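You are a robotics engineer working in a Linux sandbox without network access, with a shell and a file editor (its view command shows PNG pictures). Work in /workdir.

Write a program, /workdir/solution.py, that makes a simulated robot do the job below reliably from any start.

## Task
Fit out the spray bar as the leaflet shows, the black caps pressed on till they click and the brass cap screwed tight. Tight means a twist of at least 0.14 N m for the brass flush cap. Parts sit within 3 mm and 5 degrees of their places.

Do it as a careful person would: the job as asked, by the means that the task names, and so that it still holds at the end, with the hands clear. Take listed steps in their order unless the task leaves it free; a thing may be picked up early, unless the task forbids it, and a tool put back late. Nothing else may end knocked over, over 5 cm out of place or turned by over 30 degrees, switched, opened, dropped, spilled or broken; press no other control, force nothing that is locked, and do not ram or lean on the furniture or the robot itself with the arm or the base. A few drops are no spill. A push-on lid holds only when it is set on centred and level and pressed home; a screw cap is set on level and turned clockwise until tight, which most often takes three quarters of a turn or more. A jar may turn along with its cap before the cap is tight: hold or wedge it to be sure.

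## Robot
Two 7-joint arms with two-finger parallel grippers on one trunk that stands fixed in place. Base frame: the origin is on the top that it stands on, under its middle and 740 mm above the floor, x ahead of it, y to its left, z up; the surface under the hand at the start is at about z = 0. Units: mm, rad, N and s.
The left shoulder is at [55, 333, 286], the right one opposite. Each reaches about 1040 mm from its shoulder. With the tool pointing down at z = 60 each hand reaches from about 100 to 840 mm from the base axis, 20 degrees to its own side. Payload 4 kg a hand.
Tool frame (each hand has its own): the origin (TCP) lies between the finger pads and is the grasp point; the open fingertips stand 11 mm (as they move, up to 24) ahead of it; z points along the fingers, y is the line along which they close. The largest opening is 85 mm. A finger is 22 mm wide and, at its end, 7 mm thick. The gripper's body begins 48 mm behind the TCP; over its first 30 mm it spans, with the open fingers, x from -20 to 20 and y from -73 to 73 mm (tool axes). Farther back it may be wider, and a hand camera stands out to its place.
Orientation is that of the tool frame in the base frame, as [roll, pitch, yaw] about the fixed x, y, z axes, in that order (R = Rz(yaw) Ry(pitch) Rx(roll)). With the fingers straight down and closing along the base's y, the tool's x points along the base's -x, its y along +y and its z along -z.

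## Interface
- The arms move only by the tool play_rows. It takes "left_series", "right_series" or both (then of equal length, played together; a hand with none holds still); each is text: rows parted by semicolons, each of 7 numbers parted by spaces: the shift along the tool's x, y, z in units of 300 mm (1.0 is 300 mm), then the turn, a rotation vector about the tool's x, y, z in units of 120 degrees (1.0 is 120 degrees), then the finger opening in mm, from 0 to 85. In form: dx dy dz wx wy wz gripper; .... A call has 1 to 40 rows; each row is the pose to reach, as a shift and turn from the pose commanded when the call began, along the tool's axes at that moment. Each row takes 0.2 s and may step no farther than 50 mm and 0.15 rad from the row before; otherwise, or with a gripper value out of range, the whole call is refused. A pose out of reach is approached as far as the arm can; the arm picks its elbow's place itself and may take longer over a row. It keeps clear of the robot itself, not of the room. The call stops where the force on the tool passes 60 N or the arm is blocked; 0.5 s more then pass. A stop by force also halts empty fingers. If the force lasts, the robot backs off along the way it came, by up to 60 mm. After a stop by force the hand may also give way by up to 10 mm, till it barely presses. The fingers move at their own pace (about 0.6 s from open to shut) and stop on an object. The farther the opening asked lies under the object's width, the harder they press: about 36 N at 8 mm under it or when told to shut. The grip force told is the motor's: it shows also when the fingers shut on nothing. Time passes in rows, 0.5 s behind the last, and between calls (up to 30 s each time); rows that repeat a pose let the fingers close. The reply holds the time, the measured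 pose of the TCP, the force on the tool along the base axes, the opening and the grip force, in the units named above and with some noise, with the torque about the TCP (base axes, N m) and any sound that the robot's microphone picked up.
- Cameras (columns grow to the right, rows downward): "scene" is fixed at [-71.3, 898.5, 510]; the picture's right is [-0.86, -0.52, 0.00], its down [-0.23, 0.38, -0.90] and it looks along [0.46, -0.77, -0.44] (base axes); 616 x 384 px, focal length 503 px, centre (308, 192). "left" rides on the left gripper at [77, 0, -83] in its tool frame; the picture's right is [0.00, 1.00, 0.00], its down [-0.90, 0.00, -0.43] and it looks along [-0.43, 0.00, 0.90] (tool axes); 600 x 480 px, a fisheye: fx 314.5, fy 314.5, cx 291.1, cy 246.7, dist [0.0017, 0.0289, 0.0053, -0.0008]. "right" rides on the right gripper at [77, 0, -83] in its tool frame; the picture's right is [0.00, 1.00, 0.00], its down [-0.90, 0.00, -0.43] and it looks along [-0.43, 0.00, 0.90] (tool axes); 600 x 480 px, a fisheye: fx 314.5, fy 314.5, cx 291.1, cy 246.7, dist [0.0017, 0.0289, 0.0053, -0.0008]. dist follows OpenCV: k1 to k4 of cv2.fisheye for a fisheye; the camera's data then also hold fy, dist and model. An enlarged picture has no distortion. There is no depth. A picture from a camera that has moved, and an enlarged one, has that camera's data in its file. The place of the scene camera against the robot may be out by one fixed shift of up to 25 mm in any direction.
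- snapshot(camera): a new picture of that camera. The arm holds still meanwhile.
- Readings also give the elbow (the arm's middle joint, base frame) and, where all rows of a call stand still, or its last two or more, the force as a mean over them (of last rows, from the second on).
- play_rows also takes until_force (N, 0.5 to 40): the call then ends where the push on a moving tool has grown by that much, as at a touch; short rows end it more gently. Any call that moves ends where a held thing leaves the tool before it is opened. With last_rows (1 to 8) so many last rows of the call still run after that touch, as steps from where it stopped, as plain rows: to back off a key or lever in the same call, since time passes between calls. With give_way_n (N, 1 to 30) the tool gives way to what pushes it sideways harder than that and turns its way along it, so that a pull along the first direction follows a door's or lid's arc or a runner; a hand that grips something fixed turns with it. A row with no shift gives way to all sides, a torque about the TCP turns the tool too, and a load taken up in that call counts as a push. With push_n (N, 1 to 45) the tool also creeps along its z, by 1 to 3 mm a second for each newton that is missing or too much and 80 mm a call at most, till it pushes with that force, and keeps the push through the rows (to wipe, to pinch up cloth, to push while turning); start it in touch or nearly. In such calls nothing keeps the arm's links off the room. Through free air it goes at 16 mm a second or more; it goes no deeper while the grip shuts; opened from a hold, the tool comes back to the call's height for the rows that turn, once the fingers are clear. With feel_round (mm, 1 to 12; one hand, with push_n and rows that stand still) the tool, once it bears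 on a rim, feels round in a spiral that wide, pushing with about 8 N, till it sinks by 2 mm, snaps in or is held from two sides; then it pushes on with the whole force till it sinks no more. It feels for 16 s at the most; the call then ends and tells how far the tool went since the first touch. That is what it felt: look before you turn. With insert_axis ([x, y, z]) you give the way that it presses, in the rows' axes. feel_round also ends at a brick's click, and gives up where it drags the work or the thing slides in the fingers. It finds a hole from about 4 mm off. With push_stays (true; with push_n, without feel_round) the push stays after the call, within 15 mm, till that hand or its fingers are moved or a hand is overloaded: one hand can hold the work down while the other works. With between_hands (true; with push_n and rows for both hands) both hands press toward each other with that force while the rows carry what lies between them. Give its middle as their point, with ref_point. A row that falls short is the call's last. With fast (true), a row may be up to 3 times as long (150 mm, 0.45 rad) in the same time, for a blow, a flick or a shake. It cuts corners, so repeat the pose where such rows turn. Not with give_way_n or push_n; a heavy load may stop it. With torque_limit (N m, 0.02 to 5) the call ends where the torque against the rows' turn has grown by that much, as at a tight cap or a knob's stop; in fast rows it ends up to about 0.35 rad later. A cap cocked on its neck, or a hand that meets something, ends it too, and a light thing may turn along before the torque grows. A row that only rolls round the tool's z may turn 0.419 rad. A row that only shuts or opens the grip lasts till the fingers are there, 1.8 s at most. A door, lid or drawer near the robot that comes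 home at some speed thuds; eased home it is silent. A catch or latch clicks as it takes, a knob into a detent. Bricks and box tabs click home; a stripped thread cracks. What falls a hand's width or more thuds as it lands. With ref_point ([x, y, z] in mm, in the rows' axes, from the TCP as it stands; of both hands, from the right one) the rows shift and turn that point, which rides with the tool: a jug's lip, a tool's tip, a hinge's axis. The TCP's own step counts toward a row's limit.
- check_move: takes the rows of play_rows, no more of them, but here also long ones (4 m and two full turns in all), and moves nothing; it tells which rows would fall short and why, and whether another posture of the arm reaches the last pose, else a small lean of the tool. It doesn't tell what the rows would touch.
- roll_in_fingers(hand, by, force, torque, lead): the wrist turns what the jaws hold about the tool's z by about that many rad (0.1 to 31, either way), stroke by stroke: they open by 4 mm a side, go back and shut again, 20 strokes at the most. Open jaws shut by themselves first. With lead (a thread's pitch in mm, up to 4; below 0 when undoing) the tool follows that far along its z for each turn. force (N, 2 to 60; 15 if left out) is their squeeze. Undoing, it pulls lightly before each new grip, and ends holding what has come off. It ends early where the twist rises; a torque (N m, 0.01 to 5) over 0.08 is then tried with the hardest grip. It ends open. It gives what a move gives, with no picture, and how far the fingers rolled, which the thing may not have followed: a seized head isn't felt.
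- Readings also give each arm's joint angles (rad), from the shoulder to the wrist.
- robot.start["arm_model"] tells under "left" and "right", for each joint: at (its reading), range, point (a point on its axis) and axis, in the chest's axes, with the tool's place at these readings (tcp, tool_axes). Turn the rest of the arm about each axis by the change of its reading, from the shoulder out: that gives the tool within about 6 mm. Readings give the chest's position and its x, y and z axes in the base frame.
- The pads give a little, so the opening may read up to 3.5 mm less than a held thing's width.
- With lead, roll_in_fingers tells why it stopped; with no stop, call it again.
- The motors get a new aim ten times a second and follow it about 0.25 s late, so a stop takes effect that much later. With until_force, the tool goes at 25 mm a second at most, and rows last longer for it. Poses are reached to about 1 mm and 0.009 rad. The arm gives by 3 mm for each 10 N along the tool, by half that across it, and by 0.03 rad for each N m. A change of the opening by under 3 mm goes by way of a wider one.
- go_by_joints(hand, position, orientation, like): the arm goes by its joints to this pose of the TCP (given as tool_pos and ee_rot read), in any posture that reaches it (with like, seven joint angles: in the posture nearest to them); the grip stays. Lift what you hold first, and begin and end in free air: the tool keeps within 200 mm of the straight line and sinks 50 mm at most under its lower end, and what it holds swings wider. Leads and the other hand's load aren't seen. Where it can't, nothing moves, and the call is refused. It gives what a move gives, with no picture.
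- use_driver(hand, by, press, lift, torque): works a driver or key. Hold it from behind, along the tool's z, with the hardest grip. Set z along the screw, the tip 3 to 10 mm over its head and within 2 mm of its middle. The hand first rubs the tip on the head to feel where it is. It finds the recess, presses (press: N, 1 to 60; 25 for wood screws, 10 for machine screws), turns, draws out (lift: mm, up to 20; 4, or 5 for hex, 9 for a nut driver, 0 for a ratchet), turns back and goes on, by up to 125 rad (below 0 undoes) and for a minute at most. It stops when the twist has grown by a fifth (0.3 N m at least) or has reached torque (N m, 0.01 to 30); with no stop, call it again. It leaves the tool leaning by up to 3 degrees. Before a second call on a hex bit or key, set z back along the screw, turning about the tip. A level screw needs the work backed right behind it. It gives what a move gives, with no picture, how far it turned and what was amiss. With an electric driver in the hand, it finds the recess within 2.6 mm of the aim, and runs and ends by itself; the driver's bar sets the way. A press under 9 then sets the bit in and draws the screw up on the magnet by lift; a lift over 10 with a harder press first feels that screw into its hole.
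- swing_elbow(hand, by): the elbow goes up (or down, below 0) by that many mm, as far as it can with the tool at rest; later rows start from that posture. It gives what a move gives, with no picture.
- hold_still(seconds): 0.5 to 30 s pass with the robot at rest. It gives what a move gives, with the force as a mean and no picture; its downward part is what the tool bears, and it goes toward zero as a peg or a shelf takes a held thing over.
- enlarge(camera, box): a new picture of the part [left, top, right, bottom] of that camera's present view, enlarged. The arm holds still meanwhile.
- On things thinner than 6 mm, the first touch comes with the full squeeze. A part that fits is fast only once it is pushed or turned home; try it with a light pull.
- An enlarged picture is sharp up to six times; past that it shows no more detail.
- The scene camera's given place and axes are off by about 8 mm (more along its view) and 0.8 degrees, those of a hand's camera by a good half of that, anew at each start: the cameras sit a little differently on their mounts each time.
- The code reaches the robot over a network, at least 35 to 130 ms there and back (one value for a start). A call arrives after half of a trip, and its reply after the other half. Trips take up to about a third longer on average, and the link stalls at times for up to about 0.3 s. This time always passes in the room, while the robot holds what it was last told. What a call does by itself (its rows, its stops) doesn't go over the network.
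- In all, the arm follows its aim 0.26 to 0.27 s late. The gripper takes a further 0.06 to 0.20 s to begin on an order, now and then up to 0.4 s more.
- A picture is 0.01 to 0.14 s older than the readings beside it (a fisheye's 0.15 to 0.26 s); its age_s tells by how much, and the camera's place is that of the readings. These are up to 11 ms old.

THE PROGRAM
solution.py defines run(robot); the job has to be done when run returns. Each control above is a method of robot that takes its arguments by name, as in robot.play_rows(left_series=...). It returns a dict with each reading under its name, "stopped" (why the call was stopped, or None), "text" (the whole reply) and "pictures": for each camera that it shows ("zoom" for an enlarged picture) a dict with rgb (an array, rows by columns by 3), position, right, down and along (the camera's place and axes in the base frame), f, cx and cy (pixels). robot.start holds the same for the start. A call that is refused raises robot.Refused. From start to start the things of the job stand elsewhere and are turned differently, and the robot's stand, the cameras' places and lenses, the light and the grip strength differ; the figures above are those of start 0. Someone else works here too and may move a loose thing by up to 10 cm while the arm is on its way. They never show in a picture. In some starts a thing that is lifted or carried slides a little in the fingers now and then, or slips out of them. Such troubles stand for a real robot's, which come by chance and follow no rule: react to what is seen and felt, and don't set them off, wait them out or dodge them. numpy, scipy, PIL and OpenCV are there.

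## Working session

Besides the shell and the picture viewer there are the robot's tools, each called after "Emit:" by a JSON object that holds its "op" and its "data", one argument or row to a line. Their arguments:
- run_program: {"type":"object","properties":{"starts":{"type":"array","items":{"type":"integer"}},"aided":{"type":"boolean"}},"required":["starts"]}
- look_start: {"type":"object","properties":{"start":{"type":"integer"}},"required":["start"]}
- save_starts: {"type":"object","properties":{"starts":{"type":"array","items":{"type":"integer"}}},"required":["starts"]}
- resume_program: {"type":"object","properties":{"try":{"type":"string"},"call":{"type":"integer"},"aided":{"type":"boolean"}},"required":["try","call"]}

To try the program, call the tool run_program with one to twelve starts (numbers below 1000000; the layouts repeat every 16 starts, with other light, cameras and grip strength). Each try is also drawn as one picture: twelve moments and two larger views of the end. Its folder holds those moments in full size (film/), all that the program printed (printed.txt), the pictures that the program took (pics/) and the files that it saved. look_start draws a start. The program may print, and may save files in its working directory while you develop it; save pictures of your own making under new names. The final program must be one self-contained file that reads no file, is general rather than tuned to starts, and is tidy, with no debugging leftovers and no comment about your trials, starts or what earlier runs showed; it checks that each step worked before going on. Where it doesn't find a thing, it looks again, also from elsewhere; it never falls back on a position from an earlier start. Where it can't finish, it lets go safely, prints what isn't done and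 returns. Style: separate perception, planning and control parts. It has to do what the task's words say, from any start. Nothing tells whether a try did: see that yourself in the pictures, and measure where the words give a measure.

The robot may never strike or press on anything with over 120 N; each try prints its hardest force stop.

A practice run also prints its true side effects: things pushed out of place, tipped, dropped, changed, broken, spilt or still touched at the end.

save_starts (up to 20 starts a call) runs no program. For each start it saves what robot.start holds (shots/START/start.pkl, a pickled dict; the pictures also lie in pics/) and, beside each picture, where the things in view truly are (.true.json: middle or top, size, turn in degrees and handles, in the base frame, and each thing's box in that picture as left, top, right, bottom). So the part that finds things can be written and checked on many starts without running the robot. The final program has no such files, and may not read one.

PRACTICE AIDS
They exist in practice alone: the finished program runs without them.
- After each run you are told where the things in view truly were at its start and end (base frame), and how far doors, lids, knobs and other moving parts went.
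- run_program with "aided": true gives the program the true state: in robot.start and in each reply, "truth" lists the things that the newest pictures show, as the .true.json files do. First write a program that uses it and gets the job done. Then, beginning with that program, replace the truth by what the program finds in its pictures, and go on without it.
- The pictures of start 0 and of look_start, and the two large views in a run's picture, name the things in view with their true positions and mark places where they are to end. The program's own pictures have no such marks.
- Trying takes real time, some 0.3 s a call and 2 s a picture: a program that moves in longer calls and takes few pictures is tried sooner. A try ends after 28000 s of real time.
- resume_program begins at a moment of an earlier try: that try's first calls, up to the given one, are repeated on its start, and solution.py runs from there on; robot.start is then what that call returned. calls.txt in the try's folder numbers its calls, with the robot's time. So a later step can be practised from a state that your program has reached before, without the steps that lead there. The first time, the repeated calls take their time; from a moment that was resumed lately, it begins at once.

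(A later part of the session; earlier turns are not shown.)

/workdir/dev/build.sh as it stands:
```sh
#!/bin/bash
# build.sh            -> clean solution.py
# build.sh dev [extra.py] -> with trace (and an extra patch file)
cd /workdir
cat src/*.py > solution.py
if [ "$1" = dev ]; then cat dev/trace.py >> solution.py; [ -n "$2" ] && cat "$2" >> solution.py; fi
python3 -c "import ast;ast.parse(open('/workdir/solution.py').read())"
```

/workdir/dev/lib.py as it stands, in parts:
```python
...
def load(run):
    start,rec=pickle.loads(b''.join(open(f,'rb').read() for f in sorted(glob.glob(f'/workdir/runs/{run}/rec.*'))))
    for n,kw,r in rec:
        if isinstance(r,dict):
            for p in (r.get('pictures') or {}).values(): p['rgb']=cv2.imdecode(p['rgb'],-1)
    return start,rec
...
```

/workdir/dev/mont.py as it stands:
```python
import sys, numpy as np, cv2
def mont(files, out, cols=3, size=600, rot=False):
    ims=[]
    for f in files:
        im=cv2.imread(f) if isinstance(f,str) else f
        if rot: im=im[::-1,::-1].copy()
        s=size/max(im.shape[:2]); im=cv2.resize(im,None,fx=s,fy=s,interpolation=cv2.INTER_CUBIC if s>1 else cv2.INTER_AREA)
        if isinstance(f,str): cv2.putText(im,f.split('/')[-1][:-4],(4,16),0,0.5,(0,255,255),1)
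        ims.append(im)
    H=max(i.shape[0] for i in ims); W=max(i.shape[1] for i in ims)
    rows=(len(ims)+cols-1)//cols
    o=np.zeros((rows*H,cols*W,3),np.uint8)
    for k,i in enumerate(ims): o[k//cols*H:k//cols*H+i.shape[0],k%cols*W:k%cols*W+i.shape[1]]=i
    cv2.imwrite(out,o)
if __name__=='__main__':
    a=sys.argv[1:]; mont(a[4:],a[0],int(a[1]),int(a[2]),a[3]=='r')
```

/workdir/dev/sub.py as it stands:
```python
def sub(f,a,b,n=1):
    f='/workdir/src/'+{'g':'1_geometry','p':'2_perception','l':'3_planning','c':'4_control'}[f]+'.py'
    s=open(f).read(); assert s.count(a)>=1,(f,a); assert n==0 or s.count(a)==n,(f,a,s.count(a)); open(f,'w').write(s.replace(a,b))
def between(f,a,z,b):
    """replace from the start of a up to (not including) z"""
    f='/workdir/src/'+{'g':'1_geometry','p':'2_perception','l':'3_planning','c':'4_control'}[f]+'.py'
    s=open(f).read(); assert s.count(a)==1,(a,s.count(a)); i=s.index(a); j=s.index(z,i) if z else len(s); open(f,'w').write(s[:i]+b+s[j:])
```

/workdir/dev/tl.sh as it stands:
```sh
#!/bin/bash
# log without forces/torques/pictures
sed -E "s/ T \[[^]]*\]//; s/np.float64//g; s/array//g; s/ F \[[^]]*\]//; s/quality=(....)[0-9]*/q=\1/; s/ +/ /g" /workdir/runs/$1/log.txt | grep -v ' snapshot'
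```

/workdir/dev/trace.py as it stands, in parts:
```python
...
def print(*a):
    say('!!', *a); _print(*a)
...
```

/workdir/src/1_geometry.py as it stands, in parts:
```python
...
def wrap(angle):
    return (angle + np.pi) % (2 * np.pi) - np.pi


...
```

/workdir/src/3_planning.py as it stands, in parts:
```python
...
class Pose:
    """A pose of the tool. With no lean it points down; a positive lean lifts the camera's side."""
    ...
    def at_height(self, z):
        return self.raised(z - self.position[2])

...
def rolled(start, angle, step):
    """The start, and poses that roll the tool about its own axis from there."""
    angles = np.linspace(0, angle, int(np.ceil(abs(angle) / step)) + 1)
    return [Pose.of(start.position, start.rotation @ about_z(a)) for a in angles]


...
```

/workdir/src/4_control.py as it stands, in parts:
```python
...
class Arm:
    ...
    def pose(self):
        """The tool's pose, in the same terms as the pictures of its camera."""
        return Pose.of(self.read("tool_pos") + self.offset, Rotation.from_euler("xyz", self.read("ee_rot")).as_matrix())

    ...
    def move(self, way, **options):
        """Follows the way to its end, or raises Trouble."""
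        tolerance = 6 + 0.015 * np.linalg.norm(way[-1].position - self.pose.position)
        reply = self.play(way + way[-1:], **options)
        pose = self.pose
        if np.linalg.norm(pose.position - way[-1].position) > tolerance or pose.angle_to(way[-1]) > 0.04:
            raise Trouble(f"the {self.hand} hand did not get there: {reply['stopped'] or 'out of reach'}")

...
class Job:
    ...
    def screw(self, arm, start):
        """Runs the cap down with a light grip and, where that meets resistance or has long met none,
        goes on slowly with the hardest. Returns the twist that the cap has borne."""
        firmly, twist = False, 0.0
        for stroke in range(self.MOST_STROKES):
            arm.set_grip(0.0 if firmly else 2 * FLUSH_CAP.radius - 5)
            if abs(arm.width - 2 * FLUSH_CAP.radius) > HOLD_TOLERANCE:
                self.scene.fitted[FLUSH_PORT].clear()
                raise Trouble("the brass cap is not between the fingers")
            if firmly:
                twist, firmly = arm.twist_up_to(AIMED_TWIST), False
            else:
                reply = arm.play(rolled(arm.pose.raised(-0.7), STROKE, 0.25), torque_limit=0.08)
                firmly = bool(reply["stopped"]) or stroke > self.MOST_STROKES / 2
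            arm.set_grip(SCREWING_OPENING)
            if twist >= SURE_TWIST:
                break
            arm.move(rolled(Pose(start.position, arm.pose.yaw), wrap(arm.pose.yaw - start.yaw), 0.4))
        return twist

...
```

```bash
cd /workdir && sed -n '/> screw/,/Trying/p' runs/017_start0/log.txt | sed -E "s/ T \[([^]]*)\]//; s/ +/ /g; s/\{'torque_limit': 0.08\}/TL/" | cut -c1-200 | sed -n '14,46p'; cat > /tmp/t.py <<'E'
import sys; sys.path.insert(0,'/workdir/dev')
from lib import *
start,rec=load('017_start0')
for n in (443,444,445,446,447): print(n,rec[n-1][0],rec[n-1][1],'\n',rec[n-1][2]['text'][:700],'\n')
E
python3 /tmp/t.py
```

```text
429 t=518.5 play r 1 [314.6 15.3 86.4] [-41.6 0. 0.3] F [1.8, 1.3, 0.2] w 26.2 16.7 q [ 0.2 1.1 -1.4 1.9 1.1 1.3 0.5] 
430 t=520.7 play r 8 TL [315.4 15.7 85.4] [-138.9 0.2 -0.1] F [2.5, 1.7, 0.9] w 26.2 15.8 q [ 0.5 0.7 -0.6 1.9 0.5 0.8 -0.7] 
431 t=522.2 play r 1 [315.4 15.6 85.3] [-139. 0.2 -0.1] F [0.5, -0.2, 0.1] w 34.9 0.2 q [ 0.5 0.7 -0.6 1.9 0.5 0.8 -0.7] 
432 t=524.5 play r 7 [313.1 14.5 84. ] [-41.6 -0.1 -0. ] F [-0.2, -0.1, 0.0] w 34.9 0.1 q [ 0.2 1.1 -1.4 1.9 1.2 1.3 0.5] 
433 t=525.5 play r 1 [314.7 15.7 84.3] [-41.2 0.2 -0. ] F [1.3, 2.5, 0.2] w 27.0 18.1 q [ 0.2 1.1 -1.4 1.8 1.2 1.3 0.5] 
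434 t=527.9 play r 8 TL [315.9 16.1 83.8] [-138.9 0.1 0.2] F [5.1, 1.6, 0.2] w 26.3 16.7 q [ 0.5 0.7 -0.7 1.9 0.6 0.8 -0.7] 
435 t=529.3 play r 1 [315.9 16.1 83.7] [-138.9 0.1 0.2] F [0.5, -0.3, -0.4] w 34.6 0.1 q [ 0.5 0.7 -0.6 1.9 0.6 0.8 -0.7] 
436 t=531.6 play r 7 [311.3 13.5 85.4] [-41.3 0.2 -0.2] F [0.1, -0.6, -0.7] w 34.6 0.0 q [ 0.2 1.2 -1.4 1.9 1.2 1.3 0.4] 
437 t=532.9 play r 1 [313.8 16.2 86.3] [-41.4 0. 0.1] F [3.5, 3.8, 0.1] w 26.4 17.2 q [ 0.2 1.2 -1.4 1.9 1.2 1.3 0.4] 
438 t=535.1 play r 8 TL [316.2 16. 85.5] [-138.7 0.3 0. ] F [7.4, 3.1, -0.2] w 26.4 17.4 q [ 0.5 0.7 -0.7 1.9 0.6 0.8 -0.7] 
439 t=536.7 play r 1 [316.3 16. 85.5] [-138.7 0.3 0. ] F [0.1, -0.2, 1.1] w 34.7 0.1 q [ 0.5 0.7 -0.7 1.9 0.6 0.8 -0.7] 
440 t=539.1 play r 7 [310. 13.9 83.7] [-41.3 0. -0.4] F [1.2, 1.3, 1.0] w 35.4 0.8 q [ 0.2 1.2 -1.4 1.9 1.2 1.4 0.4] 
441 t=540.1 play r 1 [312.9 17. 84.2] [-41.6 0.2 -0. ] F [7.4, 8.1, 0.2] w 26.6 17.3 q [ 0.2 1.2 -1.4 1.8 1.2 1.3 0.4] 
442 t=543.1 play r 8 TL [316.4 16.4 83.8] [-138.9 0.3 0.1] F [13.0, 6.3, -0.1] w 26.6 16.2 q [ 0.5 0.7 -0.7 1.9 0.6 0.8 -0.8] 
443 t=545.1 play r 1 [316.3 16.3 83.8] [-138.9 0.3 0.1] F [-0.7, 0.7, 0.2] w 34.8 0.1 q [ 0.5 0.7 -0.7 1.9 0.6 0.8 -0.8] 
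444 t=547.4 play r 7 [309.7 13.9 85.6] [-41.4 0.1 -0.2] F [4.9, 2.5, 1.2] w 35.7 2.0 q [ 0.2 1.2 -1.5 1.9 1.2 1.4 0.4] 
445 t=548.7 play r 1 [312.7 16.9 86.4] [-41.5 0.2 0.2] F [11.2, 12.4, -0.6] w 26.5 18.0 q [ 0.2 1.2 -1.5 1.9 1.2 1.4 0.4] 
446 t=550.9 play r 8 TL [315.2 15.3 85.8] [-138.9 0.1 -0.1] F [13.6, 4.6, 0.5] w 26.8 17.4 q [ 0.5 0.7 -0.7 1.9 0.6 0.8 -0.8] 
447 t=552.5 play r 1 [315.2 15.2 85.7] [-138.7 0.1 -0.1] F [0.5, -0.2, 0.1] w 35.0 0.2 q [ 0.5 0.7 -0.7 1.9 0.6 0.8 -0.8] 
448 t=554.9 play r 7 [309.1 14.4 84.4] [-41.8 0. -0.3] F [6.5, 4.6, 2.3] w 36.2 3.3 q [ 0.2 1.2 -1.5 1.9 1.2 1.4 0.4] 
449 t=556.1 play r 1 [311.9 17.8 85.3] [-41.6 0.1 -0. ] F [12.2, 11.6, 0.5] w 27.3 17.3 q [ 0.2 1.2 -1.5 1.8 1.2 1.4 0.4] 
450 t=559.1 play r 8 TL [314.8 15.3 84.4] [-139.2 0.1 0.3] F [13.8, 5.1, 0.8] w 26.7 16.5 q [ 0.5 0.7 -0.7 1.9 0.6 0.8 -0.8] 
451 t=560.6 play r 1 [314.8 15.3 84.4] [-139.1 0.1 0.3] F [-0.2, 0.3, -0.2] w 34.6 0.1 q [ 0.5 0.7 -0.7 1.9 0.6 0.8 -0.8] 
452 t=562.9 play r 7 [308.8 14.5 84.3] [-41.5 0.6 -0.5] F [6.3, 5.3, 2.0] w 36.2 4.2 q [ 0.2 1.2 -1.5 1.9 1.2 1.4 0.4] 
453 t=564.0 play r 1 [311.7 18. 85.3] [-41.7 0.5 0.1] F [12.0, 10.8, 0.5] w 26.1 18.0 q [ 0.2 1.2 -1.5 1.9 1.2 1.4 0.4] 
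454 t=566.2 play r 8 TL [314.9 15.2 84.4] [-139. -0.2 -0. ] F [15.2, 5.2, -0.1] w 26.1 18.0 q [ 0.5 0.7 -0.7 1.9 0.6 0.8 -0.8] 
455 t=567.6 play r 1 [314.9 15.1 84.3] [-138.9 -0.3 -0. ] F [-0.1, -0.4, -1.2] w 34.5 0.0 q [ 0.5 0.7 -0.7 1.9 0.6 0.8 -0.8] 
456 t=570.0 play r 7 [308.4 14.6 84.2] [-41.7 0.2 -0.2] F [6.8, 4.3, 0.4] w 35.9 3.4 q [ 0.2 1.2 -1.5 1.9 1.2 1.4 0.4] 
457 t=571.2 play r 1 [311.3 18.1 85. ] [-41.6 0.4 0.6] F [13.9, 11.4, 0.8] w 26.3 17.4 q [ 0.2 1.2 -1.5 1.9 1.2 1.4 0.4] 
458 t=573.9 play r 8 TL [314.9 15.1 84.4] [-139.2 0.2 0. ] F [16.0, 2.7, -0.4] w 26.3 17.4 q [ 0.4 0.7 -0.7 1.9 0.6 0.8 -0.8] 
459 t=575.5 play r 1 [314.9 15. 84.3] [-139.1 0.2 0. ] F [-0.1, -0.2, 0.1] w 34.8 0.0 q [ 0.5 0.7 -0.7 1.9 0.6 0.8 -0.8] 
460 t=577.9 play r 7 [307.1 15.5 84.9] [-41.5 0.4 -0.1] F [6.1, 5.5, 0.1] w 36.0 3.8 q [ 0.2 1.2 -1.5 1.9 1.2 1.4 0.4] 
!! Trying again: the right hand did not get there: out of reach
443 play_rows {'right_series': '0.000000 0.000000 0.000000 0.000000 0.000000 0.000000 34.800000'} 
 t: 545.1
left_tool_pos: [369.0, 442.9, 379.4]
left_ee_rot: [-3.142, 0.002, -1.569]
left_force: [0.5, 0.0, 0.3]
left_mean force: [-0.19, 0.03, -0.09]
left_wrist_torque: [0.0, 0.0, -0.03]
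left_grip_width: 39.7
left_grip_force: 0.0
left_joint angles: [-0.354, 0.035, -0.002, 1.59, 0.0, 1.515, 1.922]
left_elbow: [71.1, 339.9, 706.8]
right_tool_pos: [316.3, 16.3, 83.8]
right_ee_rot: [3.14, -0.006, 0.717]
right_force: [-0.7, 0.7, 0.2]
right_mean force: [0.07, 0.24, -0.12]
right_wrist_torque: [0.01, -0.01, 0.0]
right_grip_width: 34.8
right_grip_force: 0.1
right_joint angles: [0.48, 0.702, -0.682, 1.859, 0.611, 0.798, -0.773]
right_elbow: [300.5, -214.0, 608.7]
right joints allow a turn about the too 

444 play_rows {'right_series': '-0.007579 -0.002232 -0.003907 0.000760 -0.002865 -0.000002 34.800000; -0.007579 -0.002232 -0.003907 0.001240 -0.002708 -0.162367 34.800000; -0.007579 -0.002232 -0.003907 0.001705 -0.002495 -0.324731 34.800000; -0.007579 -0.002232 -0.003907 0.002155 -0.002224 -0.487095 34.800000; -0.007579 -0.002232 -0.003907 0.002588 -0.001892 -0.649459 34.800000; -0.007579 -0.002232 -0.003907 0.003003 -0.001492 -0.811823 34.800000; -0.007579 -0.002232 -0.003907 0.003003 -0.001492 -0.811823 34.800000'} 
 t: 547.4
left_tool_pos: [369.0, 442.9, 379.5]
left_ee_rot: [-3.14, 0.002, -1.569]
left_force: [-0.6, 1.0, -0.1]
left_wrist_torque: [-0.01, 0.0, 0.02]
left_grip_width: 39.7
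left_grip_force: 0.1
left_joint angles: [-0.354, 0.035, -0.002, 1.592, 0.0, 1.515, 1.922]
left_elbow: [71.1, 339.9, 706.8]
right_tool_pos: [309.7, 13.9, 85.6]
right_ee_rot: [-3.138, -0.001, 2.419]
right_force: [4.9, 2.5, 1.2]
right_wrist_torque: [0.06, -0.08, -0.02]
right_grip_width: 35.7
right_grip_force: 2.0
right_joint angles: [0.195, 1.185, -1.473, 1.859, 1.218, 1.377, 0.417]
right_elbow: [442.5, -266.7, 450.9]
right joints allow a turn about the tool's z of: [5.585, -2.793]
chest position: [-0.1, 0.0, 285.8]
chest axe 

445 play_rows {'right_series': '0.000000 0.000000 0.000000 0.000000 0.000000 0.000000 21.800000'} 
 t: 548.7
left_tool_pos: [369.0, 442.9, 379.4]
left_ee_rot: [-3.142, 0.002, -1.569]
left_force: [-0.2, 0.1, -0.2]
left_mean force: [-0.07, 0.0, -0.06]
left_wrist_torque: [0.05, 0.02, -0.02]
left_grip_width: 39.7
left_grip_force: 0.1
left_joint angles: [-0.354, 0.035, -0.002, 1.592, 0.0, 1.515, 1.922]
left_elbow: [71.1, 339.9, 706.8]
right_tool_pos: [312.7, 16.9, 86.4]
right_ee_rot: [3.138, -0.004, 2.417]
right_force: [11.2, 12.4, -0.6]
right_mean force: [8.7, 8.35, -0.01]
right_wrist_torque: [0.17, -0.12, 0.09]
right_grip_width: 26.5
right_grip_force: 18.0
right_joint angles: [0.195, 1.185, -1.475, 1.854, 1.223, 1.374, 0.422]
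right_elbow: [442.5, -266.7, 450.9]
right joints allow a turn about 

446 play_rows {'right_series': '-0.000009 -0.000008 0.002333 -0.000000 -0.000000 -0.000000 21.800000; -0.000009 -0.000008 0.002333 0.000000 0.000000 0.115956 21.800000; -0.000009 -0.000008 0.002333 -0.000000 0.000000 0.231911 21.800000; -0.000009 -0.000008 0.002333 -0.000000 0.000000 0.347867 21.800000; -0.000009 -0.000008 0.002333 -0.000000 -0.000000 0.463823 21.800000; -0.000009 -0.000008 0.002333 -0.000000 0.000000 0.579779 21.800000; -0.000009 -0.000008 0.002333 -0.000000 -0.000000 0.695734 21.800000; -0.000009 -0.000008 0.002333 -0.000000 0.000000 0.811690 21.800000', 'torque_limit': 0.08} 
 t: 550.9
left_tool_pos: [369.0, 442.9, 379.4]
left_ee_rot: [-3.142, 0.002, -1.569]
left_force: [0.5, -0.3, 0.3]
left_wrist_torque: [0.0, 0.0, 0.01]
left_grip_width: 39.7
left_grip_force: 0.2
left_joint angles: [-0.354, 0.035, -0.002, 1.59, 0.0, 1.515, 1.922]
left_elbow: [71.1, 339.9, 706.8]
right_tool_pos: [315.2, 15.3, 85.8]
right_ee_rot: [-3.14, -0.002, 0.717]
right_force: [13.6, 4.6, 0.5]
right_wrist_torque: [0.1, -0.23, 0.02]
right_grip_width: 26.8
right_grip_force: 17.4
right_joint angles: [0.468, 0.702, -0.7, 1.861, 0.614, 0.805, -0.777]
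right_elbow: [303.9, -211.7, 612.0]
right joints allow a turn about the tool's z of: [3.84, -4.363]
chest position: [-0.1, 0.0, 285.8]
chest axes: [[1 

447 play_rows {'right_series': '0.000000 0.000000 0.000000 0.000000 0.000000 0.000000 34.800000'} 
 t: 552.5
left_tool_pos: [369.0, 442.9, 379.4]
left_ee_rot: [-3.142, 0.002, -1.569]
left_force: [0.5, -0.4, 0.4]
left_mean force: [0.04, -0.11, 0.33]
left_wrist_torque: [0.0, -0.01, -0.01]
left_grip_width: 39.7
left_grip_force: 0.1
left_joint angles: [-0.354, 0.035, -0.002, 1.592, 0.0, 1.515, 1.922]
left_elbow: [71.1, 339.9, 706.8]
right_tool_pos: [315.2, 15.2, 85.7]
right_ee_rot: [-3.14, -0.002, 0.72]
right_force: [0.5, -0.2, 0.1]
right_mean force: [0.06, 0.17, -0.29]
right_wrist_torque: [0.03, 0.0, 0.02]
right_grip_width: 35.0
right_grip_force: 0.2
right_joint angles: [0.469, 0.702, -0.7, 1.861, 0.613, 0.806, -0.773]
right_elbow: [303.9, -211.7, 612.0]
right joints allow a turn about the to 
```

```bash
cd /workdir/dev && python3 - <<'E'
from sub import *
sub('c','arm.move(rolled(Pose(start.position, arm.pose.yaw), wrap(arm.pose.yaw - start.yaw), 0.4))','arm.move(rolled(arm.pose.at_height(start.position[2]), wrap(arm.pose.yaw - start.yaw), 0.4))')
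E
cd .. && dev/build.sh dev; dev/tl.sh 017_start8 | grep -A75 '!! Trying' | tail -50 | cut -c1-260
```

```text
 locate Fit(part=strainer[531.6 582. 6.2][ 0.48 -0.85 0.19], q=0.84) 0.2s
< plan ('left', Grasp(hand='left', pose=[550. 549.6 28.7][-60. 30. 0.], held=strainer[21. 0. 38.2][-0.76 0. -0.66], width=19.5, opening=33.5), Placing(pose=[318.3 163.8 85.2][615. -49. 0.], port=1)) 0.1s
181 t=266.2 play l 10 [551.2 549.8 64.7] [-60.6 30.2 -0.3] w 33.9 0.2 q [ 0.3 1.1 0.9 1.4 -0.3 1.1 -1.6] 
182 enlarge {'camera': 'left', 'box': [225, 209, 355, 339]}
 locate Fit(part=strainer[531.3 581.8 6.2][ 0.48 -0.85 0.19], q=0.85) 0.2s
183 t=268.9 play l 8 {'until_force': 5} [550.2 551. 26.8] [-60.4 29.9 0.2] w 33.9 0.0 q [ 0.3 1.1 0.9 1.4 -0.3 1. -1.6] 
184 t=270.2 play l 1 [550.2 551. 26.9] [-60.4 29.9 0.2] w 18.6 25.6 q [ 0.3 1.1 0.9 1.4 -0.3 1. -1.6] 
185 enlarge {'camera': 'left', 'box': [214, 202, 365, 353]}
 fit_held_part q 0.83 shift [ 0.57 -0.1 -0.38] tilt [-0.02 -0. 0.02] 0.1s
 gauge_held_part excess -0.2 0.1s
186 t=271.6 play l 2 [551.4 550.2 73.7] [-60.4 29.9 0.2] w 18.6 25.7 q [ 0.3 1.1 0.9 1.4 -0.3 1.1 -1.6] 
188 t=276.2 play l 18 [315.9 163.7 111.9] [-104.9 -49.1 0. ] w 18.6 25.8 q [-0. 0.7 0.2 2.3 -1. 1.1 -0.2] 
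189 enlarge {'camera': 'left', 'box': [216, 203, 367, 353]}
 fit_held_part q 0.81 shift [ 0.51 -0.05 -0.47] tilt [-0.03 -0. 0.04] 0.1s
> seat (strainer[20.9 -0. 36.4][-0.76 0. -0.65], Placing(pose=[318. 162.7 83.8][615. -49. 0.], port=1), ([314.36, 149.27, 63.4 ]), ([-0.19, 0.26, 0.25]))
190 t=277.6 play l 2 {'until_force': 5} [319.3 162.1 103.9] [-105.2 -49.5 0.2] w 18.6 24.8 q [-0. 0.7 0.2 2.3 -1. 1.1 -0.1] 
191 t=278.4 play l 1 {'until_force': 5} [318.1 162.3 105.1] [-105. -49. 0.] w 18.6 25.9 q [-0. 0.7 0.2 2.3 -1. 1.1 -0.1] 
192 t=281.1 play l 9 {'until_force': 9} [318.5 163.1 87.4] [-105.2 -49.2 0.2] w 18.6 25.9 q [-0. 0.7 0.2 2.3 -1.1 1. -0.1] {'stopped': 'row 9 : the force on the tool ch'}
 LETGO left strainer 1 foot-port [ 0.4 0.6 48. ] yaw -105 lean -49
193 t=282.1 play l 1 [318.3 162.9 87.9] [-104.9 -49.3 -0.2] w 28.3 0.1 q [-0. 0.7 0.2 2.3 -1.1 1. -0.1] 
194 t=283.2 play l 2 [319.8 162.6 138.7] [-104.9 -49.2 -0.1] w 28.3 0.0 q [-0. 0.6 0.2 2.3 -1. 1.1 -0.3] 
195 enlarge {'camera': 'left', 'box': [215, 77, 361, 223]}
 fit_on_port Fit(part=strainer[314.4 149.2 43.6][ 0.01 -0.02 1. ], q=0.70) 0.1s
197 t=286.2 play l 8 [309.5 25. 156.1] [-104.9 -0.3 -0.3] w 28.3 0.1 q [ 1.4 0.5 0.7 1.9 -0.4 0.9 -1.8] 
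198 enlarge {'camera': 'left', 'box': [164, 91, 430, 357]}
 fit_on_port Fit(part=strainer[314.4 57.3 43.3][0.01 0.01 1. ], q=0.89) 0.1s
 fit_on_port Fit(part=strainer[314.4 11.3 43. ][0. 0. 1.], q=0.84) 0.1s
200 t=288.2 play l 4 [310.6 138.4 154.1] [-105. 0.2 0.4] w 28.3 0.1 q [ 1.3 0.3 0.8 2.2 -0.3 0.8 -1.6] 
201 enlarge {'camera': 'left', 'box': [157, 89, 426, 358]}
 fit_on_port Fit(part=strainer[314.3 195.3 44.8][-0.01 0.01 1. ], q=0.88) 0.1s
 fit_on_port Fit(part=strainer[314.4 149.3 44. ][0. 0. 1.], q=0.84) 0.1s
 fit_on_port Fit(part=strainer[314.4 103.3 43.1][-0.01 -0. 1. ], q=0.79) 0.1s
STATE 1 after call 201
202 t=290.1 swin l 1 {'by': 200} [310.9 138. 154. ] [-105. 0.3 0.3] w 28.3 0.0 q [ 1.1 0.3 0.5 2.2 -0.2 0.8 -1.8] {'left hand out of reach, approached as far as the arm can': 'row 1'}
> examine (yellow tip[265.4 96.1 0. ][0. 0. 1.], 'left')
204 t=291.8 play l 4 [248.1 28.8 151.8] [-104.9 0.1 -0.1] w 50.5 0.2 q [ 1.3 0.3 0.4 2. -0.2 0.8 -2.1] 
206 enlarge {'camera': 'left', 'box': [232, 50, 351, 169]}
 locate Fit(part=yellow tip[265.6 94.6 0. ][-0. -0. 1.], q=0.94) 0.3s
< plan ('left', Grasp(hand='left', pose=[265.6 94.6 35.3][0. 0. 0.], held=yellow tip[ 0. 0. 35.3][ 0. 0. -1.], width=12.7, opening=26.7), Placing(pose=[314.4 103.3 102.3][450. 0. 0.], port=2)) 1.1s
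208 t=300.4 play l 22 [261.2 70.2 152.7] [94.4 0.3 -0.3] w 27.1 0.0 q [ 0.7 0.3 -0.2 2.1 0.1 0.7 0.5] 
209 t=304.7 play l 18 [264.6 94.5 68.4] [ 0.2 0.3 -0.1] w 27.1 0.0 q [ 0.5 0.5 -0.4 2.3 0.5 0.5 1.8] 
210 enlarge {'camera': 'left', 'box': [223, 198, 359, 334]}
 locate Fit(part=yellow tip[265.3 94.2 -0. ][-0. -0. 1.], q=0.89) 0.2s
211 t=307.3 play l 8 {'until_force': 5} [265. 94.1 36.4] [ 0.2 -0.1 -0. ] w 27.1 0.1 q [ 0.6 0.6 -0.3 2.3 0.5 0.4 1.7] 
212 t=308.6 play l 1 [265. 94.2 36.4] [ 0.2 -0.1 -0. ] w 13.1 26.1 q [ 0.6 0.6 -0.3 2.3 0.5 0.4 1.7] 
213 enlarge {'camera': 'left', 'box': [218, 232, 364, 378]}
 fit_held_part q 1.00 shift [-0.48 -0.18 0.8 ] tilt [-0.01 -0. 0. ] 0.1s
 gauge_held_part excess 1.0 0.1s
214 t=310.0 play l 2 [266.8 94.7 81.9] [ 0.3 -0.2 -0.1] w 13.1 25.9 q [ 0.5 0.5 -0.5 2.2 0.4 0.5 1.9] 
216 t=314.1 play l 16 [313.6 101.6 118.8] [89.7 -0.2 0.2] w 13.1 25.6 q [ 0.6 0.4 -0.1 2.1 0.1 0.7 0.8] 
```

Emit:
{"op": "run_program", "data": {
  "starts": [9,28,13,14,15,17]
}}

```text
start 9: the program ran to its end; ended at 560 s after 471 calls; force stops 0; side effects: none; picture: runs/018_start9/film.png
truly, at the start (base frame, mm): nozzle strainer middle [319.0, 287.0, 15.0], turned -158.0 degrees; red nozzle tip middle [490.0, -134.0, 13.0], turned -153.0 degrees; nozzle strainer middle [521.0, 284.0, 15.0], turned -60.0 degrees; blue nozzle tip middle [456.0, 28.0, 13.0], turned -119.0 degrees; nozzle strainer middle [209.0, 181.0, 15.0], turned -8.0 degrees; yellow nozzle tip middle [101.0, -174.0, 13.0], turned -103.0 degrees; nozzle strainer middle [253.0, 36.0, 15.0], turned 45.0 degrees; blue nozzle tip middle [546.0, -241.0, 13.0], turned 124.0 degrees; nozzle strainer middle [397.0, 37.0, 15.0], turned 164.0 degrees; red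 nozzle tip middle [300.0, -400.0, 13.0], turned 126.0 degrees; quick cap middle [172.0, 320.0, 13.0], turned 144.0 degrees; quick cap middle [177.0, -25.0, 13.0], turned 141.0 degrees; quick cap middle [510.0, 487.0, 13.0], turned -54.0 degrees; quick cap middle [411.0, -21.0, 13.0], turned -61.0 degrees; quick cap middle [365.0, -209.0, 13.0], turned -145.0 degrees; brass flush cap middle [441.0, -93.0, 11.0], turned -4.0 degrees
truly, at the end (base frame, mm): red nozzle tip middle [315.0, -39.0, 79.0], turned 147.0 degrees; blue nozzle tip middle [315.0, 7.0, 79.0], turned -118.0 degrees; yellow nozzle tip middle [315.0, 53.0, 79.0], turned -91.0 degrees; blue nozzle tip middle [315.0, 98.0, 79.0], turned 98.0 degrees; red nozzle tip middle [315.0, 145.0, 79.0], turned 102.0 degrees; quick cap middle [315.0, 145.0, 67.0], turned -131.0 degrees; quick cap middle [315.0, 7.0, 67.0], turned 140.0 degrees; quick cap middle [315.0, 99.0, 67.0], turned -41.0 degrees; quick cap middle [315.0, -39.0, 67.0], turned -71.0 degrees; quick cap middle [315.0, 53.0, 67.0], turned -175.0 degrees; brass flush cap middle [315.0, -85.0, 65.0], turned 49.0 degrees; strainer holder middle [435.0, 330.0, 12.0], turned -90.0 degrees; nozzle holder middle [435.0, -270.0, 8.0], turned -90.0 degrees
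The spray bar is fitted out; the brass cap took a twist of 0.21 N m.
sim 560 s, real 517 s, cpu 76 s, calls 471

start 28: the program ran to its end; ended at 667 s after 506 calls; force stops 0; side effects: none; picture: runs/018_start28/film.png
truly, at the start (base frame, mm): nozzle strainer middle [84.0, -67.0, 15.0], turned -97.0 degrees; red nozzle tip middle [519.0, -354.0, 13.0], turned -165.0 degrees; nozzle strainer middle [197.0, -145.0, 15.0], turned 49.0 degrees; blue nozzle tip middle [274.0, -388.0, 13.0], turned -146.0 degrees; nozzle strainer middle [270.0, -241.0, 15.0], turned 112.0 degrees; yellow nozzle tip middle [422.0, -149.0, 13.0], turned -118.0 degrees; nozzle strainer middle [358.0, -216.0, 15.0], turned -77.0 degrees; blue nozzle tip middle [595.0, -523.0, 13.0], turned -59.0 degrees; nozzle strainer middle [190.0, -36.0, 15.0], turned 109.0 degrees; red nozzle tip middle [718.0, -248.0, 13.0], turned -121.0 degrees; quick cap middle [329.0, -7.0, 13.0], turned -114.0 degrees; quick cap middle [452.0, -208.0, 13.0], turned -151.0 degrees; quick cap middle [401.0, -493.0, 13.0], turned -55.0 degrees; quick cap middle [293.0, -323.0, 13.0], turned 3.0 degrees; brass flush cap middle [301.0, -424.0, 11.0], turned -70.0 degrees; leaflet middle [524.0, 5.0, 133.0], turned -44.0 degrees
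truly, at the end (base frame, mm): nozzle strainer middle [259.0, -166.0, 59.0], turned -61.0 degrees; red nozzle tip middle [356.0, -264.0, 79.0], turned -165.0 degrees; blue nozzle tip middle [324.0, -232.0, 79.0], turned -171.0 degrees; yellow nozzle tip middle [291.0, -199.0, 79.0], turned -74.0 degrees; blue nozzle tip middle [259.0, -167.0, 79.0], turned -59.0 degrees; red nozzle tip middle [226.0, -134.0, 79.0], turned 179.0 degrees; quick cap middle [259.0, -167.0, 67.0], turned -27.0 degrees; quick cap middle [226.0, -134.0, 67.0], turned 12.0 degrees; quick cap middle [324.0, -232.0, 67.0], turned -150.0 degrees; quick cap middle [291.0, -199.0, 67.0], turned -10.0 degrees; quick cap middle [356.0, -264.0, 67.0], turned -42.0 degrees; brass flush cap middle [389.0, -297.0, 65.0], turned -15.0 degrees; leaflet middle [524.0, 5.0, 133.0], turned -44.0 degrees; strainer holder middle [180.0, 81.0, 12.0], turned -45.0 degrees
Trying again: the black cap is not under the hand
The spray bar is fitted out; the brass cap took a twist of 0.21 N m.
sim 667 s, real 608 s, cpu 99 s, calls 506

start 13: the program ran to its end; ended at 622 s after 499 calls; force stops 0; side effects: none; picture: runs/018_start13/film.png
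truly, at the start (base frame, mm): nozzle strainer middle [180.0, 142.0, 15.0], turned -168.0 degrees; red nozzle tip middle [185.0, -87.0, 13.0], turned 160.0 degrees; nozzle strainer middle [372.0, 428.0, 15.0], turned -175.0 degrees; blue nozzle tip middle [349.0, -265.0, 13.0], turned -91.0 degrees; nozzle strainer middle [560.0, 177.0, 15.0], turned -76.0 degrees; yellow nozzle tip middle [415.0, -139.0, 13.0], turned -104.0 degrees; nozzle strainer middle [235.0, 30.0, 15.0], turned 180.0 degrees; blue nozzle tip middle [310.0, -425.0, 13.0], turned 26.0 degrees; nozzle strainer middle [347.0, 370.0, 15.0], turned 105.0 degrees; red nozzle tip middle [254.0, -214.0, 13.0], turned -131.0 degrees; quick cap middle [211.0, 382.0, 13.0], turned -76.0 degrees; quick cap middle [477.0, 56.0, 13.0], turned 22.0 degrees; quick cap middle [368.0, 203.0, 13.0], turned 71.0 degrees; quick cap middle [341.0, 135.0, 13.0], turned -110.0 degrees; quick cap middle [215.0, -16.0, 13.0], turned 12.0 degrees; brass flush cap middle [438.0, -50.0, 11.0], turned -48.0 degrees
truly, at the end (base frame, mm): red nozzle tip middle [315.0, -90.0, 79.0], turned 147.0 degrees; blue nozzle tip middle [315.0, -44.0, 79.0], turned -92.0 degrees; yellow nozzle tip middle [315.0, 3.0, 79.0], turned -104.0 degrees; blue nozzle tip middle [315.0, 49.0, 79.0], turned 26.0 degrees; red nozzle tip middle [315.0, 95.0, 79.0], turned -91.0 degrees; quick cap middle [315.0, -89.0, 67.0], turned -13.0 degrees; quick cap middle [315.0, 49.0, 67.0], turned 23.0 degrees; quick cap middle [315.0, -43.0, 67.0], turned 116.0 degrees; quick cap middle [315.0, 95.0, 67.0], turned -36.0 degrees; quick cap middle [315.0, 3.0, 67.0], turned 12.0 degrees; brass flush cap middle [315.0, -135.0, 65.0], turned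 -36.0 degrees; nozzle holder middle [435.0, -320.0, 8.0], turned -90.0 degrees; strainer holder middle [435.0, 280.0, 12.0], turned -90.0 degrees
Trying again: the strainer is not under the hand
The spray bar is fitted out; the brass cap took a twist of 0.21 N m.
sim 622 s, real 583 s, cpu 90 s, calls 499

start 14: the program ran to its end; ended at 609 s after 471 calls; force stops 0; side effects: none; picture: runs/018_start14/film.png
truly, at the start (base frame, mm): nozzle strainer middle [243.0, 223.0, 15.0], turned -94.0 degrees; red nozzle tip middle [217.0, -278.0, 13.0], turned 171.0 degrees; nozzle strainer middle [248.0, 105.0, 15.0], turned -43.0 degrees; blue nozzle tip middle [140.0, -305.0, 13.0], turned -153.0 degrees; nozzle strainer middle [133.0, 133.0, 15.0], turned 173.0 degrees; yellow nozzle tip middle [127.0, -450.0, 13.0], turned 34.0 degrees; nozzle strainer middle [267.0, 262.0, 15.0], turned -4.0 degrees; blue nozzle tip middle [188.0, -410.0, 13.0], turned 156.0 degrees; nozzle strainer middle [288.0, -58.0, 15.0], turned 29.0 degrees; red nozzle tip middle [257.0, -249.0, 13.0], turned 174.0 degrees; quick cap middle [151.0, -52.0, 13.0], turned -5.0 degrees; quick cap middle [508.0, 352.0, 13.0], turned 175.0 degrees; quick cap middle [348.0, 27.0, 13.0], turned -128.0 degrees; quick cap middle [130.0, -170.0, 13.0], turned -48.0 degrees; quick cap middle [480.0, -297.0, 13.0], turned 61.0 degrees; brass flush cap middle [201.0, -232.0, 11.0], turned -88.0 degrees
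truly, at the end (base frame, mm): red nozzle tip middle [215.0, 96.0, 79.0], turned 96.0 degrees; blue nozzle tip middle [215.0, 48.0, 79.0], turned -79.0 degrees; red nozzle tip middle [215.0, -90.0, 79.0], turned -131.0 degrees; quick cap middle [215.0, -43.0, 67.0], turned 102.0 degrees; quick cap middle [215.0, 95.0, 67.0], turned -164.0 degrees; quick cap middle [215.0, 49.0, 67.0], turned -129.0 degrees; quick cap middle [215.0, -89.0, 67.0], turned -47.0 degrees; quick cap middle [215.0, 3.0, 67.0], turned 12.0 degrees; brass flush cap middle [215.0, -135.0, 65.0], turned -33.0 degrees; nozzle holder middle [335.0, -320.0, 8.0], turned -90.0 degrees; strainer holder middle [335.0, 280.0, 12.0], turned -90.0 degrees
The spray bar is fitted out; the brass cap took a twist of 0.21 N m.
sim 608 s, real 575 s, cpu 85 s, calls 471

start 15: the program ran to its end; ended at 660 s after 518 calls; force stops 0; side effects: none; picture: runs/018_start15/film.png
truly, at the start (base frame, mm): nozzle strainer middle [274.0, 388.0, 15.0], turned -88.0 degrees; red nozzle tip middle [284.0, -173.0, 13.0], turned -62.0 degrees; nozzle strainer middle [289.0, 334.0, 15.0], turned -84.0 degrees; blue nozzle tip middle [371.0, 191.0, 13.0], turned -155.0 degrees; nozzle strainer middle [200.0, 276.0, 15.0], turned -127.0 degrees; yellow nozzle tip middle [301.0, -98.0, 13.0], turned 47.0 degrees; nozzle strainer middle [383.0, 307.0, 15.0], turned 178.0 degrees; blue nozzle tip middle [257.0, 171.0, 13.0], turned -40.0 degrees; nozzle strainer middle [431.0, 196.0, 15.0], turned 38.0 degrees; red nozzle tip middle [367.0, -81.0, 13.0], turned 157.0 degrees; quick cap middle [538.0, 567.0, 13.0], turned 101.0 degrees; quick cap middle [414.0, 141.0, 13.0], turned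 -102.0 degrees; quick cap middle [460.0, 291.0, 13.0], turned 153.0 degrees; quick cap middle [240.0, 79.0, 13.0], turned -126.0 degrees; quick cap middle [226.0, -73.0, 13.0], turned -3.0 degrees; brass flush cap middle [566.0, -141.0, 11.0], turned -52.0 degrees
truly, at the end (base frame, mm): red nozzle tip middle [315.0, 296.0, 79.0], turned 139.0 degrees; blue nozzle tip middle [315.0, 250.0, 79.0], turned 129.0 degrees; yellow nozzle tip middle [315.0, 203.0, 79.0], turned 47.0 degrees; blue nozzle tip middle [315.0, 158.0, 79.0], turned 51.0 degrees; red nozzle tip middle [315.0, 112.0, 79.0], turned 157.0 degrees; quick cap middle [315.0, 295.0, 67.0], turned 104.0 degrees; quick cap middle [315.0, 157.0, 67.0], turned -103.0 degrees; quick cap middle [315.0, 249.0, 67.0], turned 152.0 degrees; quick cap middle [315.0, 111.0, 67.0], turned -66.0 degrees; quick cap middle [315.0, 203.0, 67.0], turned -2.0 degrees; brass flush cap middle [315.0, 65.0, 65.0], turned -91.0 degrees; strainer holder middle [435.0, 480.0, 12.0], turned -90.0 degrees
Trying again: a strainer is no longer where it was
Trying again: the red tip does not sit on port 1
The spray bar is fitted out; the brass cap took a twist of 0.21 N m.
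sim 660 s, real 621 s, cpu 100 s, calls 518

start 17: the program ran to its end; ended at 617 s after 481 calls; force stops 0; side effects: none; picture: runs/018_start17/film.png
truly, at the start (base frame, mm): nozzle strainer middle [134.0, 269.0, 15.0], turned -98.0 degrees; red nozzle tip middle [313.0, -265.0, 13.0], turned 115.0 degrees; nozzle strainer middle [176.0, 272.0, 15.0], turned 36.0 degrees; blue nozzle tip middle [435.0, -68.0, 13.0], turned -116.0 degrees; nozzle strainer middle [345.0, 346.0, 15.0], turned -131.0 degrees; yellow nozzle tip middle [196.0, 96.0, 13.0], turned -77.0 degrees; nozzle strainer middle [368.0, 236.0, 9.0], turned 96.0 degrees; blue nozzle tip middle [323.0, -97.0, 13.0], turned -17.0 degrees; nozzle strainer middle [364.0, 115.0, 15.0], turned 177.0 degrees; red nozzle tip middle [351.0, -40.0, 13.0], turned -9.0 degrees; quick cap middle [574.0, 509.0, 13.0], turned -170.0 degrees; quick cap middle [126.0, 29.0, 13.0], turned -105.0 degrees; quick cap middle [304.0, 511.0, 13.0], turned -24.0 degrees; quick cap middle [371.0, 44.0, 13.0], turned 105.0 degrees; quick cap middle [522.0, -290.0, 13.0], turned 126.0 degrees; brass flush cap middle [121.0, -223.0, 11.0], turned -2.0 degrees
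truly, at the end (base frame, mm): red nozzle tip middle [265.0, 196.0, 79.0], turned -50.0 degrees; blue nozzle tip middle [265.0, 150.0, 79.0], turned -101.0 degrees; yellow nozzle tip middle [265.0, 102.0, 79.0], turned -26.0 degrees; blue nozzle tip middle [265.0, 56.0, 79.0], turned -16.0 degrees; red nozzle tip middle [265.0, 12.0, 79.0], turned -9.0 degrees; quick cap middle [265.0, 195.0, 67.0], turned -168.0 degrees; quick cap middle [265.0, 57.0, 67.0], turned -10.0 degrees; quick cap middle [265.0, 149.0, 67.0], turned -24.0 degrees; quick cap middle [265.0, 11.0, 67.0], turned 89.0 degrees; quick cap middle [265.0, 103.0, 67.0], turned 127.0 degrees; brass flush cap middle [265.0, -35.0, 65.0], turned 31.0 degrees; strainer holder middle [405.0, 312.0, 12.0], turned -87.0 degrees; nozzle holder middle [385.0, -220.0, 8.0], turned -90.0 degrees
The spray bar is fitted out; the brass cap took a twist of 0.21 N m.
sim 617 s, real 555 s, cpu 80 s, calls 481
```

```bash
cd /workdir && grep "find_racks" runs/018_start17/log.txt runs/012_start1/log.txt runs/015_start1/log.txt runs/016_start6/log.txt runs/016_start11/log.txt | cut -c1-250; dev/tl.sh 018_start15 | grep -B32 -A32 '!! Trying again: the red' | cut -c1-280
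```

```text
runs/018_start17/log.txt:      find_racks [array([ 386.5 , -218.  ,    1.57]), array([407.5 , 312.5 ,   1.61])] 1.7s
runs/012_start1/log.txt:      find_racks [array([ 386.  , -222.  ,    1.57]), array([405.5 , 310.5 ,   1.62])] 1.4s
runs/015_start1/log.txt:      find_racks [array([ 383.5 , -223.5 ,    1.54]), array([410.5 , 318.5 ,   1.61])] 1.6s
runs/015_start1/log.txt:      find_racks [array([ 378.  , -220.  ,    1.57]), array([407.5 , 319.5 ,   1.62])] 1.5s
runs/016_start6/log.txt:      find_racks [array([ 473.  , -238.  ,    1.89]), array([436.5 , 330.  ,   1.57])] 1.4s
runs/016_start11/log.txt:      find_racks [array([386.  , 330.  ,   1.57]), array([ 355.5, -248.5,    1.7])] 1.5s
 fit_held_part q 0.93 shift [-0.64 -1.28 1.44] tilt [-0.02 -0.01 0. ] 0.1s
 gauge_held_part excess 1.8 0.1s
279 t=351.7 play r 2 [ 282.5 -168. 81.8] [-89.7 -9.7 -0.1] w 13.4 21.7 q [0.8 0.4 0.1 2.3 0.1 0.6 0.7] 
281 t=358.1 play r 28 [311.8 290.3 119.3] [105.7 -9.4 -0.2] w 13.4 22.2 q [ 1.4 1. 0.6 1. -0.7 1.2 -2.1] 
282 enlarge {'camera': 'right', 'box': [223, 225, 357, 359]}
 fit_held_part q 0.95 shift [-0.83 -1.27 1.48] tilt [-0.01 -0.01 0. ] 0.1s
> seat (red tip[ 2.9 -0. 37.1][-0.17 -0. -0.99], Placing(pose=[313. 291.9 104.1][466. -10. 0.], port=0), ([312.05, 295.13, 63.4 ]), ([-0.24, -0.25, -0.61]))
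283 t=359.3 play r 2 {'until_force': 5} [313.7 292.7 114.6] [105.7 -9.9 -0.1] w 13.4 22.0 q [ 1.4 1. 0.6 1. -0.7 1.2 -2.1] 
284 t=360.1 play r 1 {'until_force': 5} [313.7 293.1 113.8] [105.7 -9.3 0.2] w 13.4 22.0 q [ 1.4 1. 0.6 1. -0.7 1.2 -2.1] 
285 t=360.8 play r 1 {'until_force': 5} [313.4 292. 113.1] [105.8 -9.9 -0.1] w 13.4 22.0 q [ 1.4 1. 0.6 1. -0.7 1.2 -2.1] 
286 t=362.7 play r 5 {'until_force': 9} [313.2 292.8 109.7] [105.8 -9.9 0. ] w 13.4 22.1 q [ 1.4 1. 0.6 1. -0.7 1.2 -2.1] {'stopped': 'row 5 : the force on the tool ch'}
287 t=369.7 play r 2 {'push_n': 9, 'feel_round': 3, 'insert_axis': [0.1721, -0.0006, 0.9851]} [317.4 290.4 102. ] [105.8 -9.9 0.5] w 12.8 22.0 q [ 1.4 1. 0.6 1. -0.7 1.2 -2.1] {'stopped': 'row 2 : it sank and bears again,', 'the right tool went since the first touch': [4.0, -2.2,
 LETGO right red tip 0 foot-port [ 3.9 -1.7 64.3] yaw 106 lean -10
288 t=370.7 play r 1 [317.5 290.3 101.7] [105.7 -9.8 0.6] w 21.9 0.0 q [ 1.4 1. 0.6 1. -0.7 1.2 -2.1] 
289 t=371.7 play r 2 [316.9 291.1 151.7] [105.7 -9.8 0.6] w 21.9 0.0 q [ 1.4 0.9 0.6 1. -0.6 1.3 -2.1] 
290 enlarge {'camera': 'right', 'box': [235, 175, 353, 293]}
 fit_on_port Fit(part=red tip[312.1 295.1 67.5][0.01 0.01 1. ], q=0.15) 0.1s
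292 t=377.0 play r 22 [319.7 271.3 144.8] [-95.7 20.5 0.3] w 21.9 0.0 q [ 1.1 0.7 -0. 1.4 -0.2 0.7 0.5] 
293 t=378.3 play r 4 [321.1 268.1 143.8] [-74.6 23.8 -0.3] w 21.9 0.0 q [ 0.9 0.8 -0.3 1.3 -0.2 0.8 0.9] 
294 enlarge {'camera': 'right', 'box': [230, 186, 347, 303]}
 fit_on_port Fit(part=red tip[312.1 295.2 64.1][ 0.01 -0. 1. ], q=0.51) 0.1s
296 t=380.3 play r 5 [316.9 123.9 158.1] [-74.6 0. -0. ] w 21.9 0.0 q [ 1. 0.6 -0.1 1.5 0.1 1. 0.7] 
297 enlarge {'camera': 'right', 'box': [170, 97, 416, 343]}
 fit_on_port Fit(part=blue tip[313.6 157.1 63.6][-0.03 -0.01 1. ], q=0.87) 0.1s
 fit_on_port Fit(part=red tip[314.3 111.1 64.8][-0.05 -0.01 1. ], q=0.50) 0.1s
299 t=382.0 play r 4 [322.9 224.1 149.3] [-74.6 11.8 0.1] w 21.9 0.1 q [ 1. 0.8 -0.1 1.3 -0.1 1. 0.8] 
300 enlarge {'camera': 'right', 'box': [163, 97, 415, 350]}
 fit_on_port Fit(part=red tip[312.1 295.1 66. ][ 0.01 -0. 1. ], q=0.34) 0.1s
302 t=387.3 play r 22 [322.2 263.9 145.3] [126.9 -20.1 0.2] w 21.9 0.2 q [ 1.2 0.9 0.4 1.1 -0.7 1.2 -1.6] 
303 t=388.7 play r 4 [319.8 267.9 143.4] [105.5 -23.9 -0.1] w 21.9 0.1 q [ 1.2 0.8 0.4 1.4 -0.8 0.9 -1.8] 
304 enlarge {'camera': 'right', 'box': [230, 189, 347, 306]}
 fit_on_port Fit(part=red tip[312.1 295.1 67.4][0.01 0. 1. ], q=0.22) 0.1s
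!! Trying again: the red tip does not sit on port 1
305 t=390.0 play r 1 [319.8 268. 143.3] [105.6 -23.9 -0.1] w 27.9 0.1 q [ 1.2 0.8 0.4 1.4 -0.8 0.9 -1.8] 
306 t=390.8 play r 1 [319.1 268.8 151. ] [105.6 -23.9 -0.1] w 27.9 0.0 q [ 1.2 0.8 0.4 1.4 -0.8 0.9 -1.8] 
307 t=392.2 play r 4 [320.7 269.2 231. ] [105.6 -23.9 -0.2] w 27.9 0.0 q [ 1.3 0.7 0.5 1.2 -0.7 1.1 -1.9] 
> examine (red tip[312.1 295.1 67.4][0.01 0. 1. ], 'left')
310 t=398.5 play r 24 [ 370.1 -442.9 377.8] [-90.1 0.1 0.2] w 27.9 0.0 q [ 0.2 0. 0.6 1.6 -0. 1.5 2. ] 
312 t=400.4 play l 6 [310.3 365.2 219.3] [89.8 -0.1 -0.1] w 50.3 0.1 q [ 0.2 -0. 0.4 2.2 0. 1. 1.7] 
314 enlarge {'camera': 'left', 'box': [241, 65, 351, 175]}
 locate Fit(part=red tip[316. 294.5 67. ][-0. 0. 1.], q=0.92) 0.4s
316 t=404.3 play l 7 [315. 144. 154.5] [89.9 0.2 0.2] w 50.3 0.1 q [ 0.7 0.2 0.1 2.2 -0. 0.8 1. ] 
317 enlarge {'camera': 'left', 'box': [179, 109, 421, 352]}
 fit_on_port Fit(part=blue tip[315.2 156.7 67.5][-0.01 0. 1. ], q=0.85) 0.1s
 fit_on_port Fit(part=red tip[315.1 110.7 67.9][-0.03 0. 1. ], q=0.73) 0.1s
319 t=406.1 play l 4 [315.1 258.2 156.8] [89.9 0.1 -0.3] w 50.3 0.0 q [ 0.4 0.1 0.2 2.3 -0. 0.7 1.3] 
320 enlarge {'camera': 'left', 'box': [181, 111, 420, 350]}
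 fit_on_port Fit(part=red tip[315.4 294.7 65.8][ 0.02 -0. 1. ], q=0.84) 0.1s
 fit_on_port Fit(part=blue tip[315.4 248.7 66.6][0.01 0. 1. ], q=0.90) 0.1s
 fit_on_port Fit(part=yellow tip[315.3 202.8 69. ][-0.01 0.01 1. ], q=0.88) 0.1s
STATE 2 after call 320
> examine (black cap[415.7 139.2 0. ][0. 0. 1.], 'left')
322 t=408.2 play l 5 [415.4 128.7 153.3] [89.9 -0.2 -0.1] w 50.3 0.1 q [ 0.6 0.4 0.1 1.9 -0.1 0.9 1.1] 
324 enlarge {'camera': 'left', 'box': [249, 179, 351, 281]}
 locate Fit(part=black cap[414.6 139.8 0. ][-0. 0. 1.], q=0.81) 0.2s
< plan ('left', Grasp(hand='left', pose=[414.6 139.8 30. ][90. 0. 0.], held=black cap[ 0. 0. 30.][ 0. 0. -1.], width=30, opening=44), Placing(pose=[315.3 156.7 85.3][450. 0. 0.], port=3)) 0.3s
326 t=411.2 play l 3 [414.2 140.2 62.4] [89.9 0. 0.3] w 44.2 0.0 q [ 0.5 0.6 0.1 2. -0.1 0.6 1.2] 
327 enlarge {'camera': 'left', 'box': [237, 207, 363, 334]}
 locate Fit(part=black cap[414.8 139.4 -0. ][-0. 0. 1.], q=0.79) 0.2s
328 t=413.7 play l 8 {'until_force': 5} [415.4 139.1 30. ] [89.9 -0.2 -0.1] w 44.2 0.1 q [ 0.5 0.7 0.1 2. -0.1 0.5 1.2] 
329 t=414.7 play l 1 [415.4 139.1 30.1] [89.9 -0.2 -0.1] w 29.6 21.8 q [ 0.5 0.7 0.1 2. -0.1 0.5 1.2] 
330 enlarge {'camera': 'left', 'box': [238, 246, 371, 379]}
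 fit_held_part q 0.94 shift [-0.49 0.03 0.52] tilt [0. 0. 0.] 0.1s
 gauge_held_part excess 0.7 0.1s
331 t=416.1 play l 2 [415. 138.4 74.1] [89.9 -0.2 -0.1] w 29.6 21.8 q [ 0.6 0.6 0.1 2. -0.1 0.6 1.2] 
```

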